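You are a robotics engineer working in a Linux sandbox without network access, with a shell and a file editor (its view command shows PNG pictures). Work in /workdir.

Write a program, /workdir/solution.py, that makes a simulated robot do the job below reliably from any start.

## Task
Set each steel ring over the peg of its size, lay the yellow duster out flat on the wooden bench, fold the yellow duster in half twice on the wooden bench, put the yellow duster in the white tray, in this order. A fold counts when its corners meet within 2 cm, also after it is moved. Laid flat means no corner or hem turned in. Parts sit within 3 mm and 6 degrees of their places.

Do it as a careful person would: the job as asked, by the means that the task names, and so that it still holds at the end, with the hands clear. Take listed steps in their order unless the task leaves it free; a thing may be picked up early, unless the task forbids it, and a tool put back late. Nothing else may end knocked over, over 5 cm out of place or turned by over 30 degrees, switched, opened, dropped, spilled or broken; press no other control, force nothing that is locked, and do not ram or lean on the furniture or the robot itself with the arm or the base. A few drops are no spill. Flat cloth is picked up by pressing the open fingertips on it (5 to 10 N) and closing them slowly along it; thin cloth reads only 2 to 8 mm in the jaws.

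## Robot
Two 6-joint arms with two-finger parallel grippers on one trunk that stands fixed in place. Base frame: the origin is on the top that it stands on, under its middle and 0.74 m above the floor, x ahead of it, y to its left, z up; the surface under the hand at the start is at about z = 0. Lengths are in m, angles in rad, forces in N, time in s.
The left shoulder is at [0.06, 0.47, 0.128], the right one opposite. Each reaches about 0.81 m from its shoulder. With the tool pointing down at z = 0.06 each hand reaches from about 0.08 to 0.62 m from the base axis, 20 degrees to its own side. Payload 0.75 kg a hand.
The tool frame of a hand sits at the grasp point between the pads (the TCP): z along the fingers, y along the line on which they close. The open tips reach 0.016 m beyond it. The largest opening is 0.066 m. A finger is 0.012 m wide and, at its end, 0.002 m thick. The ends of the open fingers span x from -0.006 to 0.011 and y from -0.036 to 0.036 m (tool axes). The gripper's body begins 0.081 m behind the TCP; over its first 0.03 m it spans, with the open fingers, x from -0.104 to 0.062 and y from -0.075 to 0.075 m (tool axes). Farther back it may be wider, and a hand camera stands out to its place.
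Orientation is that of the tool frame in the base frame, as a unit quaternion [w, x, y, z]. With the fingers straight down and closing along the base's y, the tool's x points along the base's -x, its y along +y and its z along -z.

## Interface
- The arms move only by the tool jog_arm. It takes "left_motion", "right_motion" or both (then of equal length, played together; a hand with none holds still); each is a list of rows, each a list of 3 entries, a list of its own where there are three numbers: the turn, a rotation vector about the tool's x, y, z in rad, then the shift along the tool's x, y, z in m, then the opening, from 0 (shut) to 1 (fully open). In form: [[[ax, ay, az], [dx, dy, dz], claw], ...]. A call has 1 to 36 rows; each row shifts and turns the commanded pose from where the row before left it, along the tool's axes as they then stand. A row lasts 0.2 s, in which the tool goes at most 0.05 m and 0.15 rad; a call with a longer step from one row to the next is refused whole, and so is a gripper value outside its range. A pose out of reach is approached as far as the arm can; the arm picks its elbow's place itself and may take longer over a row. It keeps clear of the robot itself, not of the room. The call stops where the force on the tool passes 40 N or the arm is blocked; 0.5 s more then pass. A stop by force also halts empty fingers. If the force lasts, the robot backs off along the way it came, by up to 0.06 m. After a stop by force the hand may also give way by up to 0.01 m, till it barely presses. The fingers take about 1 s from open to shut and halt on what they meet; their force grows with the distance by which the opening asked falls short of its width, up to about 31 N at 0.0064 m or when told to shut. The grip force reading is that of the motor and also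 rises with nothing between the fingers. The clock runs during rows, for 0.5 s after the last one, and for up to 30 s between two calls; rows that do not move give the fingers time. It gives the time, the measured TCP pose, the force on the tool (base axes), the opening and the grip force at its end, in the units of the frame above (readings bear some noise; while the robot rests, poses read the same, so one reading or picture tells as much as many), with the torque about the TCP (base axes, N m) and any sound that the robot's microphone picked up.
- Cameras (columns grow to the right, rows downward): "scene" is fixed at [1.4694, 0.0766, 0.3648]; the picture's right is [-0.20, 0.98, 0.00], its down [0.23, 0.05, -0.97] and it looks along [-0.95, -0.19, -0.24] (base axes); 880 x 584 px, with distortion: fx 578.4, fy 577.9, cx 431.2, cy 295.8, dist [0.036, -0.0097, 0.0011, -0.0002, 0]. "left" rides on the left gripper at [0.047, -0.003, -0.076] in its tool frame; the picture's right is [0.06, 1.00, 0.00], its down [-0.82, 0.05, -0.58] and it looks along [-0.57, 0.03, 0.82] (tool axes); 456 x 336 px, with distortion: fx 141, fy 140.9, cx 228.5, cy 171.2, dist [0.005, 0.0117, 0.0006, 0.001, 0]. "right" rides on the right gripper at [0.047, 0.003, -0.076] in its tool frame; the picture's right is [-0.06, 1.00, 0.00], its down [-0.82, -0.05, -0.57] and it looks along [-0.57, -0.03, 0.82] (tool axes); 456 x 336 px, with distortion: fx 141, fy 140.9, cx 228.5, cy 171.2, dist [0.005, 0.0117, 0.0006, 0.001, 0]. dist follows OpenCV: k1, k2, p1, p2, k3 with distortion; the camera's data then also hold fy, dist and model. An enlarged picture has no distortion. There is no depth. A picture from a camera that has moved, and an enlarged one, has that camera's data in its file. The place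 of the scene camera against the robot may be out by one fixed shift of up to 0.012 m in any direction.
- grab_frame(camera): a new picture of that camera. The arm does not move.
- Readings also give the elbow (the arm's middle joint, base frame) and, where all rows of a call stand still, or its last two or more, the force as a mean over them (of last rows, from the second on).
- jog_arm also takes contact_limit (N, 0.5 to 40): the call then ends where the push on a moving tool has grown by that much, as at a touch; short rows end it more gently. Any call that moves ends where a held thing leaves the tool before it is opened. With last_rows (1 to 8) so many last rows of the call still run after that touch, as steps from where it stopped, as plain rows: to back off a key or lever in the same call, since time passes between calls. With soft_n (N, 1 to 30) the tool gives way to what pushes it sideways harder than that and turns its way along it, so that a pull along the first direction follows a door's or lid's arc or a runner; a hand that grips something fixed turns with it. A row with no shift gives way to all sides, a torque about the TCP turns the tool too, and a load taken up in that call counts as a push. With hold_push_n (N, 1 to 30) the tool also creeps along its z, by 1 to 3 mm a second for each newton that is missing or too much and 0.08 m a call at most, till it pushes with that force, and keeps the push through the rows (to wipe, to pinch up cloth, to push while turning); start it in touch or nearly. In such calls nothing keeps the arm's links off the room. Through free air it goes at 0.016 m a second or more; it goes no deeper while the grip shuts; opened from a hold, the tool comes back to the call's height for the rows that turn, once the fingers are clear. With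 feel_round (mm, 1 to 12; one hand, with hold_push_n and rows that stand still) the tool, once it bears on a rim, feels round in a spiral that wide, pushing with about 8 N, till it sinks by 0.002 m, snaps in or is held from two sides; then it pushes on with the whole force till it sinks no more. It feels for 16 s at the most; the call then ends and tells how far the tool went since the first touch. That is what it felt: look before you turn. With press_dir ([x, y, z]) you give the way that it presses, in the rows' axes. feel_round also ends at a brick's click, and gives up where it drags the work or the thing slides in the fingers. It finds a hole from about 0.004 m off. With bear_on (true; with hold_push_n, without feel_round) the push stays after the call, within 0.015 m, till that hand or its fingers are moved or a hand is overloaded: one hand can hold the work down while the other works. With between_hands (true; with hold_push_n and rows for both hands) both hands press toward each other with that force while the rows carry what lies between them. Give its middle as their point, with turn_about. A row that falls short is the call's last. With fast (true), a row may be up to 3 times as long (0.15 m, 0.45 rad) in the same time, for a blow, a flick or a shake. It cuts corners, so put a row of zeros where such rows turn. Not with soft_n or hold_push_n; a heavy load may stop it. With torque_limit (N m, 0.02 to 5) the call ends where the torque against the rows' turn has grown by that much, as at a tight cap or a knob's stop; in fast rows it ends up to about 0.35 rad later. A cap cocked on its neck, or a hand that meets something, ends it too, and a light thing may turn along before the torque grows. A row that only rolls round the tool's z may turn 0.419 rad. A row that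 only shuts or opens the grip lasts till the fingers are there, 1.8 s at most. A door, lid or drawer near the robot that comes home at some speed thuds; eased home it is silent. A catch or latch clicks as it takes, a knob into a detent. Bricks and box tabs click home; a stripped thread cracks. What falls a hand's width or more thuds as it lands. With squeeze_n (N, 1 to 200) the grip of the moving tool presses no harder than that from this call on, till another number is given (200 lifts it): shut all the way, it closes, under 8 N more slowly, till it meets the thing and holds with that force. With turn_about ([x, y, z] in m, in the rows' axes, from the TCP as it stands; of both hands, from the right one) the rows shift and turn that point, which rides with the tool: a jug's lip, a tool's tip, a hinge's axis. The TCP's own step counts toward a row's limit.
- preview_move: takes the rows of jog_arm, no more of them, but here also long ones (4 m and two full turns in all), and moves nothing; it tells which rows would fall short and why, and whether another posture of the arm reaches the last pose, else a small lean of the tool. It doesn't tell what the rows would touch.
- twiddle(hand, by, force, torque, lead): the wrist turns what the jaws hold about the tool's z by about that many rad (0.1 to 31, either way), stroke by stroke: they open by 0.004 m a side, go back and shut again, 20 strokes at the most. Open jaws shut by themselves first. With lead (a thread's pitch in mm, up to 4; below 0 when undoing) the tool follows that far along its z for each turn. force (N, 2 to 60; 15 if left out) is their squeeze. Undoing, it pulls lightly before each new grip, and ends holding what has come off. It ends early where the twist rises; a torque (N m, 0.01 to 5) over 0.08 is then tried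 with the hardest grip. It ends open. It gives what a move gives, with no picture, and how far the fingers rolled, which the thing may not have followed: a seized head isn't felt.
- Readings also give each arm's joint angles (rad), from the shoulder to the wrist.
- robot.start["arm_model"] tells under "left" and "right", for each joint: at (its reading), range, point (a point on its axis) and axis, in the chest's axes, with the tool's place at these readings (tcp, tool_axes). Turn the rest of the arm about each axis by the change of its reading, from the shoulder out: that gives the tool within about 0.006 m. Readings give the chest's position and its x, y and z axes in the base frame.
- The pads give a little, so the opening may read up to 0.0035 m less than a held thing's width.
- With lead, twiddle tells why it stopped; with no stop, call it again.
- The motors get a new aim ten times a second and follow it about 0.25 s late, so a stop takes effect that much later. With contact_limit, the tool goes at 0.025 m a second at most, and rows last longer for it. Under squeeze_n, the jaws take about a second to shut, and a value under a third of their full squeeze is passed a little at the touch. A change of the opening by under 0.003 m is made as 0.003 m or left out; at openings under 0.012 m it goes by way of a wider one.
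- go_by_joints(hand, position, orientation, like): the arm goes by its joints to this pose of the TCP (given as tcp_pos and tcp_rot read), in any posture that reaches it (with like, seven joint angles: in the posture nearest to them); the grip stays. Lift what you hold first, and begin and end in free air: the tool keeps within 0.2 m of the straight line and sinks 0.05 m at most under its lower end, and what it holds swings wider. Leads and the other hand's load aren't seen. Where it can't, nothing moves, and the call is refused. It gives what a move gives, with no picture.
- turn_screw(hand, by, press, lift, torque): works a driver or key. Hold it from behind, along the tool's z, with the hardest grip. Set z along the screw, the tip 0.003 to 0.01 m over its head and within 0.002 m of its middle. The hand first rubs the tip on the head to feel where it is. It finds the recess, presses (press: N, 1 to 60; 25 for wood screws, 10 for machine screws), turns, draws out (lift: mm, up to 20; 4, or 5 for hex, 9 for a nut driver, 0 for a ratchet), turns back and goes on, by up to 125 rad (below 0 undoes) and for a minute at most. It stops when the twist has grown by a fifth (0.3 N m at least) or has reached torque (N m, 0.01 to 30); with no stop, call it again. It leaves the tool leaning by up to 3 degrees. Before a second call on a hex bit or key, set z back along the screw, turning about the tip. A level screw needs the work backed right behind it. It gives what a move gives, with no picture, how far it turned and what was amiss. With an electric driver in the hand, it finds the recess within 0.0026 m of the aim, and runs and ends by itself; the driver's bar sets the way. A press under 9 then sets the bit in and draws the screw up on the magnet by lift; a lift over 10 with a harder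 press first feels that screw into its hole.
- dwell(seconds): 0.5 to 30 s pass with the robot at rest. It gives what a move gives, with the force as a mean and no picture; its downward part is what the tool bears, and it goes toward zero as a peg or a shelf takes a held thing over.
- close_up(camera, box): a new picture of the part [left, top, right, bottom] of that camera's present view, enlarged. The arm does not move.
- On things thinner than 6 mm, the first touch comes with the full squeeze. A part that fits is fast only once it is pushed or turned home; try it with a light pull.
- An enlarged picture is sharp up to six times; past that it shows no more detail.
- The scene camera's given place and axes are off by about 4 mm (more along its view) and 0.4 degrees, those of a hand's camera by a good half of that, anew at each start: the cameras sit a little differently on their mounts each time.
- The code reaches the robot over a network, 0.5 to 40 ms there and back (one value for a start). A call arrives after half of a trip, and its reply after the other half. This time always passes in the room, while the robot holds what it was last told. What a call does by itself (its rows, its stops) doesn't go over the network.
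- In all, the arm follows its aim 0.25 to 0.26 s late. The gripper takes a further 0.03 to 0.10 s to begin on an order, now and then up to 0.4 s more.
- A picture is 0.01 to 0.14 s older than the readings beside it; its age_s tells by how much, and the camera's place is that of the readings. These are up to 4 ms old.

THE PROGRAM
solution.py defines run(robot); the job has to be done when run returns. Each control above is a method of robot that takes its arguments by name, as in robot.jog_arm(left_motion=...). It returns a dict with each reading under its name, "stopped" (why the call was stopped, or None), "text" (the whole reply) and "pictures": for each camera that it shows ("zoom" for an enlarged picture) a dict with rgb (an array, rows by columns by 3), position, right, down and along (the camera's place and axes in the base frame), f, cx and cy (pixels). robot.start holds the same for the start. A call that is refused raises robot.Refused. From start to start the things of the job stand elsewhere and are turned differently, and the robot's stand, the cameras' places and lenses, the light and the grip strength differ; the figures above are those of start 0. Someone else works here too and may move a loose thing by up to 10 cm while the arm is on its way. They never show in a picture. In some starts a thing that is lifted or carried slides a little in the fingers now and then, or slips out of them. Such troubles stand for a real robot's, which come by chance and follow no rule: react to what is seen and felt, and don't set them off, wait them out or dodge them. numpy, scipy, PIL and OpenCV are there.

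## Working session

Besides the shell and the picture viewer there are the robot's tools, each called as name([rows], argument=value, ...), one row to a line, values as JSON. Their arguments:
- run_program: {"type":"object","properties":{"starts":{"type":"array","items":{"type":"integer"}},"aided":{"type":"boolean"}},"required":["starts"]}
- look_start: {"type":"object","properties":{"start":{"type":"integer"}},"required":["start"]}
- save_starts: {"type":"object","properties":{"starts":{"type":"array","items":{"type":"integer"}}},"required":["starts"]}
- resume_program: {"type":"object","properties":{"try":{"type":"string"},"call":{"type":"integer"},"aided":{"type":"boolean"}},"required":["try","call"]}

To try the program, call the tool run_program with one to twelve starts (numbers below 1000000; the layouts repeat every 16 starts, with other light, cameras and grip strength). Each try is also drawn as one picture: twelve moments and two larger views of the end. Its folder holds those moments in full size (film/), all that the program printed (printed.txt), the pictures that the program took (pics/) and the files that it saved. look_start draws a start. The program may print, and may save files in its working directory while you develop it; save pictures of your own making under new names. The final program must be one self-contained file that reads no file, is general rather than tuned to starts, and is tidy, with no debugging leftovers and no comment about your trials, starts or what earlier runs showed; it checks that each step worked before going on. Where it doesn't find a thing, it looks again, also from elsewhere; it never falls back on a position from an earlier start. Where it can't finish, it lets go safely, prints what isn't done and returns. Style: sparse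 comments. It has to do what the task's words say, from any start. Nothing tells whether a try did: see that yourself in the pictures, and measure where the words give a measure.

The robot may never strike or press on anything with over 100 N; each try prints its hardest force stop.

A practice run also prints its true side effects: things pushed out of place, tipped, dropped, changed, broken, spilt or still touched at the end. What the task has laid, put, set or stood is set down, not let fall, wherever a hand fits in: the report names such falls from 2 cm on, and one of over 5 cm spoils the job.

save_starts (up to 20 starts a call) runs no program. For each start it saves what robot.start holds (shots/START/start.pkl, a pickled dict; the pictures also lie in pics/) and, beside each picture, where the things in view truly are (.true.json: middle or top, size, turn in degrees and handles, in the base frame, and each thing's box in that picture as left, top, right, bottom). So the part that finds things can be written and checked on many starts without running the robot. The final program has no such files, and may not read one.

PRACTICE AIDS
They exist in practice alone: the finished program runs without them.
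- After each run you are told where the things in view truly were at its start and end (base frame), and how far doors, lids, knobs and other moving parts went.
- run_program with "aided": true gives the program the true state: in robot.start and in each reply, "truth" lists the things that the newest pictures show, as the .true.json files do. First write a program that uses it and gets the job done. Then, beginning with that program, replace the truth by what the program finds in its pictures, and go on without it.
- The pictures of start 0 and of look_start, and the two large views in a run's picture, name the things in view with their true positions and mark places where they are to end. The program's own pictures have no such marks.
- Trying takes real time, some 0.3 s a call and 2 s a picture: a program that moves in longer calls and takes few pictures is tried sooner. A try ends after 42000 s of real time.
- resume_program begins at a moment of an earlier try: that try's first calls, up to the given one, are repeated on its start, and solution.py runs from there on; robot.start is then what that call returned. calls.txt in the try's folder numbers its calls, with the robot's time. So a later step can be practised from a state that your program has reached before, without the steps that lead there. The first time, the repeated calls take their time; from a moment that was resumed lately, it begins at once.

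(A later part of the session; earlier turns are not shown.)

View /tmp/a.png

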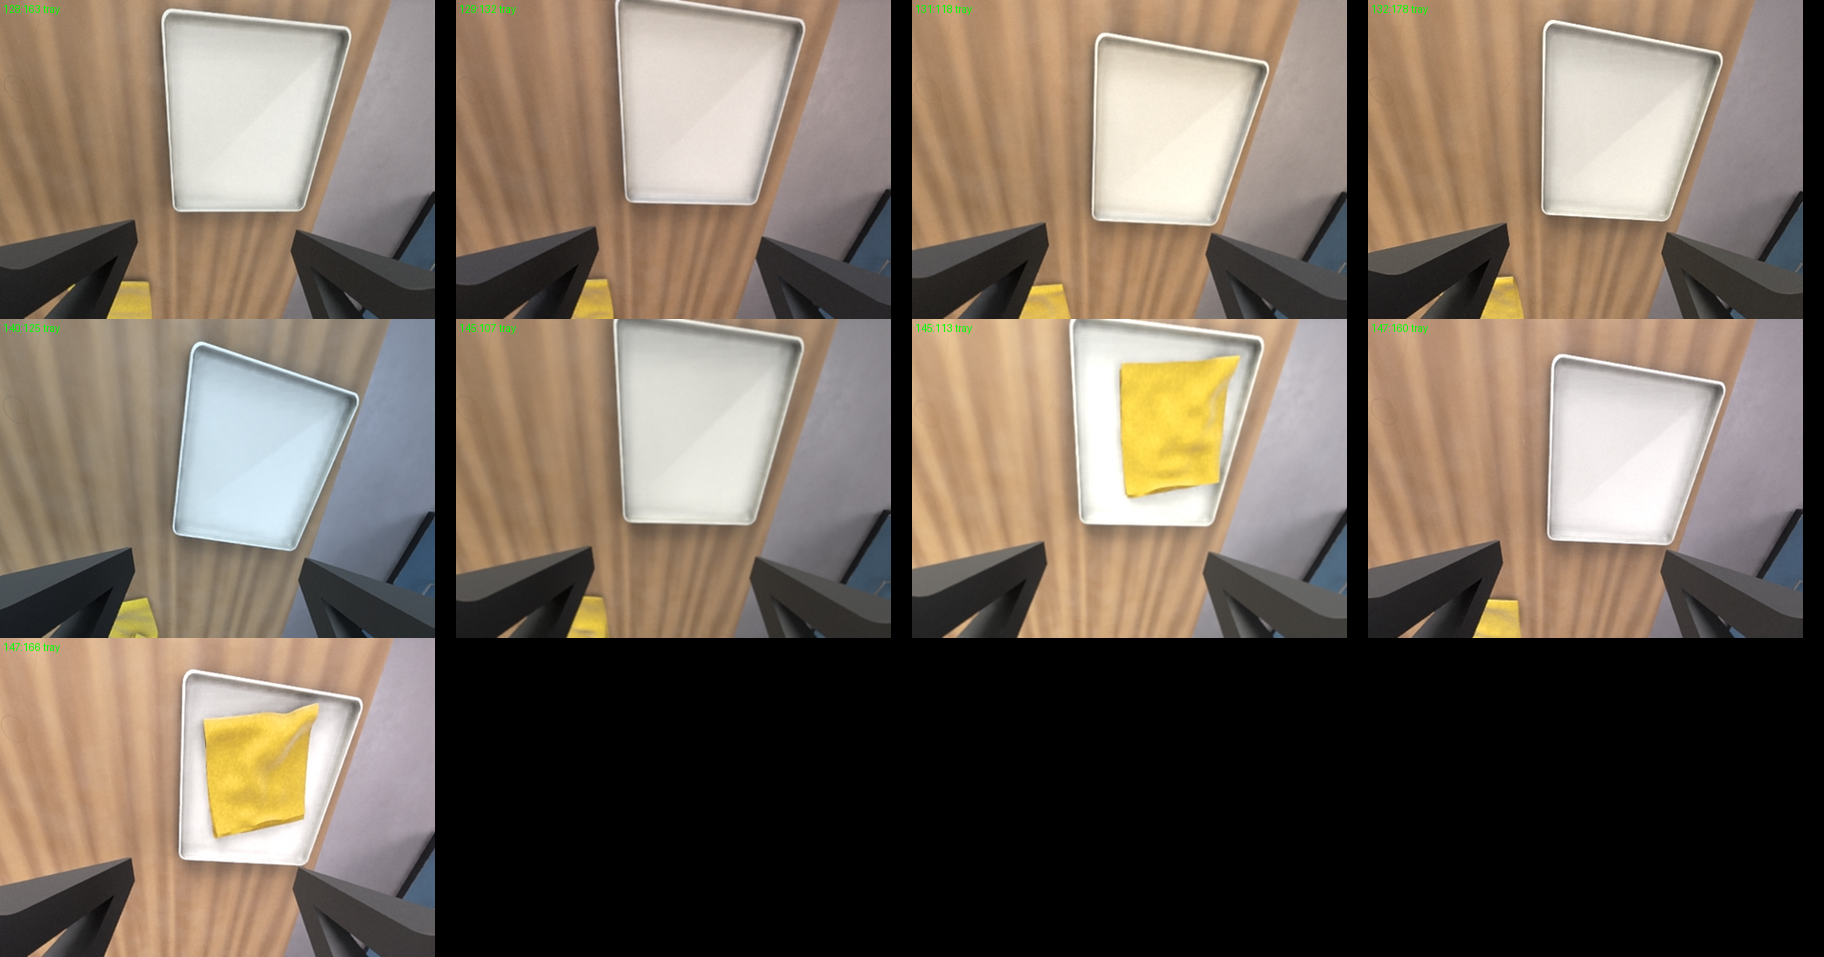

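```bash
cd /workdir; cat exp/mock.py | cut -c1-260; grep -h TARGET runs/029_start*/log.txt | cut -c1-60
```

```text
"""Kinematic stand-in with a crude renderer for smoke tests: python3 exp/mock.py START"""
import sys, os, pickle, json, numpy as np, importlib.util, cv2
from scipy.spatial.transform import Rotation as Rot
class Refused(Exception): pass
NM={'eight':8,'twelve':12,'sixteen':16,'twenty':20,'twenty-four':24,'thirty':30}
OD=dict(zip((30,24,20,16,12,8),(.0534,.0473,.0423,.0373,.0322,.0272))); PP=dict(zip((30,24,20,16,12,8),(0,.0611,.1167,.1673,.2128,.2533)))
class Robot:
    Refused=Refused
    def __init__(s,n):
        s.start=pickle.load(open(f'/workdir/shots/{n%16}/start.pkl','rb')); T={}
        for c in ('scene','left','right'):
            d=json.load(open(f'/workdir/shots/{n%16}/pics/000_{c}.true.json'))
            for t in (d if isinstance(d,list) else d.get('things',d)): T[t['name']]=t
        T.setdefault('ring stand',dict(name='ring stand',centre=[.53,-.3,.02]))
        s.start['truth']=list(T.values()); s.t=0; s.calls=0; s.pics=0; s.T=T
        s.rings={NM[t['name'].split()[0]]:t for t in T.values() if 'setting ring' in t['name']}; s.sy=[t for t in T.values() if 'ring stand' in t['name']][0]['centre'][1]
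        s.p={h:np.array(s.start[h+'_tcp_pos']) for h in('left','right')}; s.R={}; s.w={h:.066 for h in s.p}; s.held={}; s.m={}
        for h in s.p:
            w,x,y,z=s.start[h+'_tcp_rot']; R=s.R[h]=Rot.from_quat([x,y,z,w]).as_matrix(); c=s.start['pictures'][h]
            s.m[h]=((c['position']-s.p[h])@R,R.T@np.c_[c['right'],c['down'],c['along']])
        s.cloth=np.array([t for t in T.values() if 'yellow duster' in t['name']][0]['own_corners'])
        s.state=0; s.was={h:False for h in s.p}; s.tray=np.array(T.get('duster tray',dict(centre=[.595,s.sy+.65]))['centre'][:2])
        c=s.cloth.mean(0); s.cloth=c+np.array([[-.09,.04,0],[0,-.08,0],[.07,0,0],[.02,.09,0]])
    def cloth_step(s):
        shut={h:s.w[h]<.005 and h not in s.held for h in s.p}; L,R=[s.p[h]+.016*s.R[h][:,2] for h in s.p]; y=s.sy+.375; a=.1445; st=s.state
        opened=s.was['left'] and not shut['left']; s.was=shut; P=None
        if st==0 and shut['left'] and L[1]>.36 and L[2]<.08: P=[L[:2],L[:2]+[-.06,-.3],L[:2]+[0,-.37],L[:2]+[.07,-.3]]
        elif st==1 and opened: P=[R[:2]-[0,.02],[.37,y+.01],L[:2]]
        elif st==2 and opened: P=[[.15,y-.1],[.36,y-a],[.36,y+a],[.18,y+.1]]
        elif st==3 and opened: P=[[.15,y-a],[.439,y-a],[.439,y+a],[.15,y+a]]
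        elif st==4 and opened: m=max(.1,y-.02); P=[[.265,m-a],[.41,m-a],[.41,m+a],[.265,m+a]]
        elif st==5 and opened and L[1]<s.sy+.35: m=max(.1,y-.02); P=[[.265,m-a],[.41,m-a],[.41,m],[.265,m]]
        elif st==6 and opened: P=s.tray+np.array([[-1,-1],[1,-1],[1,1],[-1,1]])*.072
        if P is not None: s.state+=1; s.cloth=np.c_[np.array(P),np.zeros(len(P))]
    def reply(s,**k):
        s.cloth_step()
        r={a:b for a,b in s.start.items() if a!='pictures'}; r.update(time=s.t,stopped=None,text='',pictures={})
        for h in s.p:
            q=Rot.from_matrix(s.R[h]).as_quat(); r[h+'_tcp_pos']=s.p[h].tolist(); r[h+'_tcp_rot']=[q[3],*q[:3]]; r[h+'_width']=max(s.w[h],OD[s.held[h][0]]-.001 if h in s.held else .0035)
            r[h+'_force']=[0,0,12. if s.p[h][2]<.0175 and not s.held else 0]
        r.update(k); s.calls+=1; return r
    def jog_arm(s,left_motion=None,right_motion=None,**o):
        if left_motion and right_motion: assert len(left_motion)==len(right_motion)
        k=3 if o.get('fast') else 1; json.dumps([left_motion,right_motion,o])
        for h,m in (('left',left_motion),('right',right_motion)):
            if not m: continue
            assert 1<=len(m)<=36; n=len(m)
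            for a,d,g in m:
                assert np.linalg.norm(d)<=.05*k and 0<=g<=1 and np.linalg.norm(a)<=.15*k,(a,d,g)
                s.p[h]=s.p[h]+s.R[h]@d; s.R[h]=s.R[h]@Rot.from_rotvec(a).as_matrix(); s.w[h]=g*.066
                w=s.p[h]-.2*s.R[h][:,2]-[.06,.47 if h=='left' else -.47,.128]
                if np.linalg.norm(w)>.607: print('FAR',h,s.p[h].round(3),np.linalg.norm(w).round(3),round(s.t,1))
                if h in s.held:
                    b,l=s.held[h]; c=s.p[h]+s.R[h]@l
                    if s.w[h]>OD[b]: del s.held[h]; c[2]=.0333 if c[2]>.025 else .007
                    s.rings[b]['centre']=c.tolist()
                else:
                    for b,t in s.rings.items():
                        l=(t['centre']-s.p[h])@s.R[h]
                        if s.w[h]<OD[b] and np.linalg.norm(l-[0,0,.01])<.012: s.held[h]=(b,l)
        s.t+=n*.2+.5; return s.reply()
    def go_by_joints(s,**k):
        json.dumps(k); h=k["hand"]; w,x,y,z=k["orientation"]; s.p[h]=np.array(k["position"]); s.R[h]=Rot.from_quat([x,y,z,w]).as_matrix(); return s.reply()
    def dwell(s,seconds): s.t+=seconds; return s.reply()
    def close_up(s,camera,box):
        c=s.start['pictures'][camera]; H,W=c['rgb'].shape[:2]; assert 0<=box[0]<box[2]<=W and 0<=box[1]<box[3]<=H,box
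        s.pics+=1
        if camera=='scene': return dict(pictures={'zoom':c},text='',stopped=None,truth=s.reply()['truth'])
        k=W/(box[2]-box[0]); f=c['f']*k; m=(np.array([c['cx'],c['cy']])-box[:2])*k; pos=s.p[camera]+s.R[camera]@s.m[camera][0]; R=s.R[camera]@s.m[camera][1]
        im=np.zeros((H,W,3),np.uint8); im[:]=(180,135,95); a=np.linspace(0,6.283,48); C=np.c_[np.cos(a),np.sin(a),0*a]
        def poly(P,col,hull=False):
            q=(np.array(P)-pos)@R
            if q[:,2].min()<.02:
                q=np.array([p for a,b in zip(q,np.roll(q,-1,0)) for p in ([a] if a[2]>=.02 else [])+([a+(b-a)*(.02-a[2])/(b[2]-a[2])] if (a[2]-.02)*(b[2]-.02)<0 else [])])
                if len(q)<3: return
            u=((f*q[:,:2]/q[:,2:]+m)*16).astype(np.int32); cv2.fillPoly(im,[cv2.convexHull(u) if hull else u],col,cv2.LINE_AA,4)
        for x in np.arange(.365,.69,.033): poly([[x,s.sy-.035,.01],[x+.034,s.sy-.035,.01],[x+.034,s.sy+.195,.01],[x,s.sy+.195,.01]],(130,75,78)); poly([[x,s.sy-.03,.026],[x+.034,s.sy-.03,.026],[x+.034,s.sy+.03,.026],[x,s.sy+.03,.026]],(200,140,85))
        for q in np.ndindex(4,4): poly(np.c_[s.tray-.11+(np.array([[0,0],[1,0],[1,1],[0,1]])+q)*.055,[.022]*4],(230,228,225))
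        poly(s.cloth*[1,1,0],(215,185,50),True)
        for b in OD: p=np.array([.41+PP[b],s.sy,0]); r=b/2000-.0005; poly(np.r_[p+C*r+[0,0,.0263],p+C*r+[0,0,.0415]],(70,70,72),True)
        for b,t in sorted(s.rings.items(),key=lambda x:x[1]['centre'][2]):
            p=np.array(t['centre'])+[0,0,.007]; poly(p+C*(OD[b]/2-.0004),(225,225,228)); poly(p+C*(b/2000+.0004),(90,70,60))
        im=np.clip(im+np.random.normal(0,2,im.shape),0,255).astype(np.uint8)
        return dict(text='',stopped=None,truth=s.reply()['truth'],pictures={'zoom':dict(rgb=im,position=pos.tolist(),right=R[:,0],down=R[:,1],along=R[:,2],f=f,cx=m[0],cy=m[1])})
if __name__=='__main__':
    import time
    for n in map(int,sys.argv[1:]):
        d=f'/tmp/mock/000_start{n}'; os.system(f'rm -rf {d}'); os.makedirs(d); os.chdir(d); t0=time.time()
        sp=importlib.util.spec_from_file_location('sol','/workdir/solution.py'); m=importlib.util.module_from_spec(sp); sp.loader.exec_module(m)
        r=Robot(n); getattr(m,'DEV',{})['once']=1; m.run(r); print(n,'time',round(r.t),'calls',r.calls,'pics',r.pics,'cpu',round(time.time()-t0),'rings',len(r.rings),'cloth state',r.state)
TARGET (array([ 0.3, 10.8,  0. ]), 2) place [75.  -1.5  0. ]
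TARGET (array([-3.6,  5.8,  0. ]), 7) place [75.   3.2  0. ]
TARGET (array([0.3, 7.1, 0. ]), 1) place [75.   0.7  0. ] ti
TARGET (array([-3.6,  2.3,  0. ]), -1) place [ 75.3 -12.9   
TARGET (array([-2.4,  9. ,  0. ]), 4) place [75.  -1.7  0. ]
TARGET (array([ 2. , 11.7,  0. ]), 4) place [75.  2.  0.] ti
TARGET (array([ 7.5, 10.8,  0. ]), 3) place [75. -0.  0.] ti
TARGET (array([2.8, 8.4, 0. ]), 9) place [ 74.8 -12.6   0. ]
TARGET (array([0.2, 3.3, 0. ]), 2) place [75.  -2.9  0. ] ti
TARGET (array([3. , 8.8, 0. ]), 2) place [75.  -0.8  0. ] ti
TARGET (array([-1. ,  2.8,  0. ]), 2) place [75.   1.9  0. ]
TARGET (array([ 0.9, 13.6,  0. ]), 0) place [74.7 -8.8  0. ]
TARGET (array([-5.1,  8.8,  0. ]), 6) place [75.  -2.6  0. ]
TARGET (array([-1.8, 11.3,  0. ]), 3) place [74.9  4.4  0. ]
TARGET (array([0.8, 6.8, 0. ]), 6) place [75.  -1.4  0. ] ti
TARGET (array([ 4.7, 17. ,  0. ]), 4) place [75.   1.2  0. ]
```

```bash
cd /workdir; wc -l src/*.py exp/m1.py exp/mock.py; cat src/core.py
```

```text
   638 src/cloth.py
   372 src/cloth_v2.py
   451 src/cloth_v3.py
   483 src/cloth_v4.py
   514 src/cloth_v5.py
   554 src/cloth_v6.py
   570 src/cloth_v7.py
   638 src/cloth_v8.py
   353 src/core.py
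   152 src/core_old.py
   273 src/core_v1.py
   324 src/core_v5.py
   353 src/core_v8.py
   114 src/dev.py
   150 src/dev_v6.py
   131 src/dev_v7.py
   114 src/dev_v8.py
    16 src/main.py
   370 src/rings.py
   312 src/rings_v1.py
   369 src/rings_v7.py
   370 src/rings_v8.py
   300 src/see.py
   151 src/see_old.py
   291 src/see_v1.py
   193 src/sheet.py
   175 src/sheet_v7.py
   193 src/sheet_v8.py
    25 exp/m1.py
    90 exp/mock.py
  9039 total
from contextlib import contextmanager, suppress
from itertools import permutations

import cv2
import numpy as np
from scipy.ndimage import gaussian_filter1d, maximum_filter
from scipy.optimize import least_squares
from scipy.spatial.transform import Rotation

UP = np.array([0.0, 0.0, 1.0])
DOWN = np.diag([-1.0, 1.0, -1.0])
TIP = 0.016
JAW = 0.066
TILT, ROLL, BOTH = (1, 0), (0, 1), (1, 1)
UPPER_ARM, FOREARM, WRIST = 0.306, 0.3, 0.2
# Expected errors of an arm: six joint offsets, its base's shift, its camera's turn and shift.
ARM_ERRORS = np.r_[[0.011] * 3, [0.035] * 3, [0.004] * 3, [0.005] * 3, [0.002] * 3]
# How far each joint rests from its command: by its load, and to either side by its friction.
SAG = np.array([0.0, 0.018, 0.003, 0.0, 0.004, 0.002])
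PLAY = np.array([0.007, 0.022, 0.025, 0.02, 0.014, 0.013])
# Balls that cover a gripper: their places in tool axes and their radii.
BULK = np.array([[0, 0.022, -0.015, 0.025], [0, -0.022, -0.015, 0.025], [0, 0.038, -0.085, 0.038], [0, -0.038, -0.085, 0.038],
                 [0.025, 0, -0.09, 0.038], [-0.07, 0, -0.1, 0.036], [0, 0, -0.15, 0.05]])


class Trouble(Exception):
    """A step could not be done."""


def turn(vector):
    return Rotation.from_rotvec(vector).as_matrix()


def turn_of(matrix):
    return Rotation.from_matrix(matrix).as_rotvec()


def norm(v):
    return np.linalg.norm(v, axis=-1)


def unit(v):
    return v / np.maximum(norm(v), 1e-9)[..., None]


def limited(v, length):
    return v * length / max(length, norm(v))


def wrap(angle):
    return (angle + np.pi) % (2 * np.pi) - np.pi


def heading(v):
    return np.arctan2(v[1], v[0])


def level(angle):
    return np.array([np.cos(angle), np.sin(angle), 0.0])


def at(point, z):
    return np.array([point[0], point[1], z])


def moved(pose, shift):
    return np.r_[pose[:3] + shift, pose[3:]]


def axes_of(pose):
    """Tool axes of a pose [x, y, z, yaw, tilt, roll]; tilt points the fingers ahead."""
    return Rotation.from_euler("ZYX", [pose[3], -pose[4], pose[5]]).as_matrix() @ DOWN


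def eye(distance, angle=0.09):
    """A point in the hand camera's clear view, in tool axes."""
    return np.array([0.047 - distance * np.sin(angle), 0.0, distance * np.cos(angle) - 0.076])


def room(ours, theirs):
    return (norm(ours[:, None, :3] - theirs[:, :3]) - ours[:, None, 3] - theirs[:, 3]).min()


class Hand:
    """One arm. Poses are true ones; `errors` ties them to what the motors read."""

    def __init__(self, side, start):
        self.side = side
        self.sign = 1 if side == "left" else -1
        self.shoulder = np.array(start["chest position"]) + start["arm_model"][side]["point"][1]
        self.errors = np.zeros(len(ARM_ERRORS))
        self.read(start)
        self.sent = self.reading
        self.home = [*self.angles[:6], 0.0]
        self.adrift = False
        self.grip = 1.0
        self.lens = start["pictures"][side]
        pos, rot = self.reading
        axes = np.c_[self.lens["right"], self.lens["down"], self.lens["along"]]
        self.mount = (self.lens["position"] - pos) @ rot, Rotation.from_matrix(rot.T @ axes).as_matrix()

    def read(self, reply):
        w, x, y, z = reply[self.side + "_tcp_rot"]
        self.reading = np.array(reply[self.side + "_tcp_pos"]), Rotation.from_quat([x, y, z, w]).as_matrix()
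        self.force = np.array(reply[self.side + "_force"])
        self.width = reply[self.side + "_width"]
        self.angles = reply[self.side + "_joint angles"]

    def joints(self, pos, rot):
        """Points and axes of the six joints."""
        wrist = pos - WRIST * rot[:, 2]
        span = wrist - self.shoulder
        side = level(heading(span) + np.pi / 2)
        lift = np.arccos(min(1.0, (UPPER_ARM ** 2 + span @ span - FOREARM ** 2) / (2 * UPPER_ARM * norm(span))))
        elbow = self.shoulder + UPPER_ARM * turn(-lift * side) @ unit(span)
        fore = unit(wrist - elbow)
        return (np.array([self.shoulder, self.shoulder, elbow, wrist, wrist, wrist]),
                np.array([UP, side, side, fore, unit(np.cross(fore, rot[:, 2])), rot[:, 2]]))

    def true(self, pos, rot):
        points, axes = self.joints(pos, rot)
        shifted = pos
        for point, axis, offset in zip(points[::-1], axes[::-1], self.errors[5::-1]):
            swing = turn(axis * offset)
            shifted, rot = point + swing @ (shifted - point), swing @ rot
        return shifted + self.errors[6:9], rot

    def as_read(self, pose):
        wanted = axes_of(pose)
        pos, rot = pose[:3], wanted
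        for _ in range(3):
            true_pos, true_rot = self.true(pos, rot)
            pos, rot = pos + pose[:3] - true_pos, wanted @ true_rot.T @ rot
        return pos, rot

    def pose_of(self, reading):
        pos, rot = self.true(*reading)
        yaw, pitch, roll = Rotation.from_matrix(rot @ DOWN).as_euler("ZYX")
        return np.r_[pos, self.bearing(pos) + wrap(yaw - self.bearing(pos)), -pitch, roll]

    @property
    def now(self):
        return self.pose_of(self.reading)

    @property
    def aim(self):
        return self.pose_of(self.sent)

    @property
    def tips(self):
        pos, rot = self.true(*self.reading)
        return pos + TIP * rot[:, 2]

    @property
    def rest(self):
        return self.pose(np.array([0.3, 0.33 * self.sign, 0.23]))

    def camera(self, reading):
        pos, rot = self.true(*reading)
        return pos + rot @ (self.mount[0] + self.errors[12:]), rot @ turn(self.errors[9:12]) @ self.mount[1]

    def bearing(self, point):
        return heading(np.asarray(point)[:2] - self.shoulder[:2])

    def reaches(self, pose, spare=0.012):
        pos, rot = self.as_read(pose)
        points, axes = self.joints(pos, rot)
        return (norm(points[3] - self.shoulder) < UPPER_ARM + FOREARM - spare
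                and points[2, 2] - self.shoulder[2] > 0.048 + spare
                and axes[3] @ axes[5] > np.cos(2.19 - 6 * spare))

    def pose(self, point, yaw=None, tilt=0.0, spot=(0.0, 0.0, 0.0), spare=0.012, roll=0.0, give=TILT):
        """A pose with the tool's spot at the point, which gives in tilt or roll as far as the reach needs."""
        bearing = self.bearing(point)
        yaw = bearing if yaw is None else bearing + wrap(yaw - bearing)
        way = unit(level(bearing - yaw)[:2] * give)
        for extra in np.arange(0, 1.3, 0.04):
            pose = np.r_[point, yaw, np.array([tilt, roll]) + extra * way]
            pose[:3] -= axes_of(pose) @ spot
            if self.reaches(pose, spare):
                return pose
        raise Trouble(f"the {self.side} hand does not reach {np.round(point, 2)}")

    def balls(self, pose):
        """[x, y, z, radius] of balls that cover the gripper and the forearm."""
        rot = axes_of(pose)
        elbow, wrist = self.joints(pose[:3], rot)[0][2:4]
        return np.r_[np.c_[pose[:3] + BULK[:, :3] @ rot.T, BULK[:, 3]], np.c_[np.linspace(wrist, elbow, 6), np.full(6, 0.05)]]

    def rates(self, pose):
        """Change of the pose with each joint."""
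        points, axes = self.joints(*self.as_read(pose))
        angles = np.c_[UP, -level(pose[3] + np.pi / 2), -axes_of(pose)[:, 0]]
        return np.r_[np.cross(axes, pose[:3] - points).T, np.linalg.solve(angles, axes.T)]

    def row(self, pose, grip):
        """The row from the commanded pose to this one, drawn in where it lies beyond the arm's length."""
        last_pos, last_rot = self.sent
        pos, rot = self.as_read(pose)
        span = pos - WRIST * rot[:, 2] - self.shoulder
        furthest = np.sqrt(max(0.01, (UPPER_ARM + FOREARM - 0.0015) ** 2 - span[2] ** 2))
        pos = pos - max(0.0, norm(span[:2]) - furthest) * level(heading(span))
        swing, step = limited(turn_of(last_rot.T @ rot), 0.149), limited((pos - last_pos) @ last_rot, 0.0495)
        self.sent, self.grip = (last_pos + last_rot @ step, last_rot @ turn(swing)), float(grip)
        return [swing.tolist(), step.tolist(), self.grip]


class Body:
    """Moves the hands, keeps track of their commanded poses and takes their pictures."""

    def __init__(self, robot):
        self.robot = robot
        self.left = Hand("left", robot.start)
        self.right = Hand("right", robot.start)
        self.hands = (self.left, self.right)
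        self.stopped = False

    def other(self, hand):
        return self.right if hand is self.left else self.left

    def note(self, reply):
        for hand in self.hands:
            hand.read(reply)
        return reply

    def play(self, tracks, **options):
        """Runs {hand: [(pose, grip), ...]}, a row an entry. False if it did not run as asked."""
        for first in range(0, len(next(iter(tracks.values()))), 36):
            rows = {hand.side + "_motion": [hand.row(*step) for step in track[first:first + 36]]
                    for hand, track in tracks.items()}
            try:
                reply = self.note(self.robot.jog_arm(**rows, **options))
            except self.robot.Refused as refusal:
                for hand in tracks:
                    hand.sent, hand.adrift = hand.reading, True
                raise Trouble(f"a move was refused: {refusal}") from None
            dev_note(self, reply, rows, options)  # dev
            self.stopped = bool(reply["stopped"])
            if self.stopped or "out of reach" in reply["text"]:
                lost = [hand for hand in tracks if self.stopped or norm((hand.now - hand.aim)[:3]) > 0.03]
                for hand in tracks:
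                    hand.adrift = True
                    hand.sent = hand.reading if hand in lost else hand.sent
                if lost:
                    return False
        return True

    def anchor(self, hand, pose, like):
        """Goes by the joints, which also makes the arm's commanded pose known again after a stop."""
        pos, rot = hand.as_read(pose)
        orientation = np.roll(Rotation.from_matrix(rot).as_quat(), 1).tolist()
        with suppress(self.robot.Refused):
            reply = self.note(self.robot.go_by_joints(hand=hand.side, position=pos.tolist(), orientation=orientation, like=like))
            hand.sent, hand.adrift = (pos, rot), False
            dev_note(self, reply)  # dev

    def move(self, goals, speed=0.22, grip=None, hold=0, **options):
        """Moves {hand: pose or list of poses} together on straight legs."""
        paths = {hand: np.vstack([hand.aim, poses]) for hand, poses in goals.items()}
        tracks = {hand: [] for hand in goals}
        for leg in range(1, len(next(iter(paths.values())))):
            steps = [path[leg] - path[leg - 1] for path in paths.values()]
            rows = int(max(max(norm(step[:3]) / (0.2 * speed), norm(step[3:]) / 0.125) for step in steps)) + 1
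            for hand, path in paths.items():
                opening = hand.grip if grip is None else min(1.0, grip / JAW)
                tracks[hand] += [(pose, opening) for pose in np.linspace(path[leg - 1], path[leg], rows + 1)[1:]]
        return self.play({hand: track + track[-1:] * hold for hand, track in tracks.items()}, **options)

    def shift(self, hand, shift, **options):
        return self.move({hand: moved(hand.aim, shift)}, **options)

    def rise(self, hand, z):
        """Goes straight up until the readings show the height."""
        for _ in range(3):
            if hand.now[2] < z:
                self.shift(hand, (z + 0.015 - hand.now[2]) * UP, speed=0.1)

    def turns(self, legs):
        """Who goes when: both hands at once, or one after the other where that leaves them more room."""
        if len(legs) == 1:
            return [legs]
        left, right = ([hand.balls(pose) for pose in np.linspace(*legs[hand][:2], 9)] for hand in self.hands)
        rooms = np.array([[room(ours, theirs) for theirs in right] for ours in left])
        orders = [(rooms.diagonal().min() + 0.005, [self.hands]),
                  (min(rooms[:, 0].min(), rooms[-1].min()), [[self.left], [self.right]]),
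                  (min(rooms[0].min(), rooms[:, -1].min()), [[self.right], [self.left]])]
        if orders[0][0] < 0.03: log('   rooms', [round(o[0] * 1000) for o in orders])  # dev
        return max(orders, key=lambda order: min(order[0], 0.03))[1]

    def travel(self, goals, height=0.09, **options):
        """Goes to {hand: pose} at no less than the height, and makes up for a stop on the way."""
        def raised(pose):
            return moved(pose, max(0.0, height - pose[2]) * UP)

        for _ in range(3):
            for hand in goals:
                if abs(hand.angles[4]) > 2.3 or hand.angles[5] < 0:
                    log('UNWIND', hand.side, hand.angles)  # dev
                    self.anchor(hand, hand.pose(at(hand.shoulder + 0.4 * level(hand.bearing(hand.now)), 0.24)), hand.home)
            legs = {hand: [raised(hand.aim), raised(goal), goal] for hand, goal in goals.items()}
            for hands in self.turns(legs):
                if not self.move({hand: legs[hand] for hand in hands}, **options):
                    break
            if all(norm((hand.now - goal)[:3]) < 0.03 for hand, goal in goals.items()):
                for hand, goal in goals.items():
                    if hand.adrift and goal[2] > 0.085:
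                        self.anchor(hand, goal, hand.angles)
                return
            for hand in goals:
                hand.sent, hand.adrift = hand.reading, True
        raise Trouble("an arm is held up")

    def alone(self, hand, goal, height, **options):
        """Travels with one hand while the other gets out of the way."""
        other = self.other(hand)
        if other.sign * other.aim[1] > 0.3:
            self.travel({hand: goal}, height, **options)
        elif hand.width < hand.grip * JAW + 0.005:
            self.travel({other: other.rest, hand: goal}, height, **options)
        else:
            self.travel({other: other.rest})
            self.travel({hand: goal}, height, **options)

    def ease(self, goals, tolerance, **options):
        """Comes down on {hand: pose} with each joint's friction taken up the way that a further descent needs."""
        leads, backs = {}, {}
        for hand, goal in goals.items():
            rates = hand.rates(goal)
            sinking = np.linalg.solve(rates, [0, 0, -1, 0, 0, 0])
            ways = np.where(sinking < -0.1, -1.0, 1.0)
            leads[hand] = rates @ (ways * PLAY - SAG)
            backs[hand] = -rates @ (2.4 * ways * PLAY + 0.006 * sinking)
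        for _ in range(3):
            self.move({hand: [goal + leads[hand] + share * backs[hand] for share in (1.2, 0.25)]
                       for hand, goal in goals.items()}, speed=0.14, **options)
            self.move({hand: goal + hand.aim - hand.now for hand, goal in goals.items()}, speed=0.05)
            leads = {hand: hand.aim - hand.now for hand in goals}
            for hand, goal in goals.items(): log('   ease', (hand.now - goal) * 1000)  # dev
            if all(norm((hand.now - goal)[:3] * [1, 1, 0.3]) < tolerance for hand, goal in goals.items()):
                return True
        return False

    def picture(self, hand, point, zoom):
        """An enlarged picture from the hand's camera, centred on the point as far as it can be."""
        pos, rot = hand.camera(hand.reading)
        local = (point - pos) @ rot
        size = np.array(hand.lens["rgb"].shape[1::-1])
        middle = hand.lens["f"] * local[:2] / max(local[2], 0.01) + [hand.lens["cx"], hand.lens["cy"]]
        corner = np.clip(middle - size / zoom / 2, 0, size - size / zoom)
        box = np.r_[corner, corner + size / zoom].astype(int).tolist()
        reply = self.robot.close_up(camera=hand.side, box=box)
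        dev_pic(reply, hand.side, box, self)  # dev
        return View(reply["pictures"]["zoom"], hand)
```

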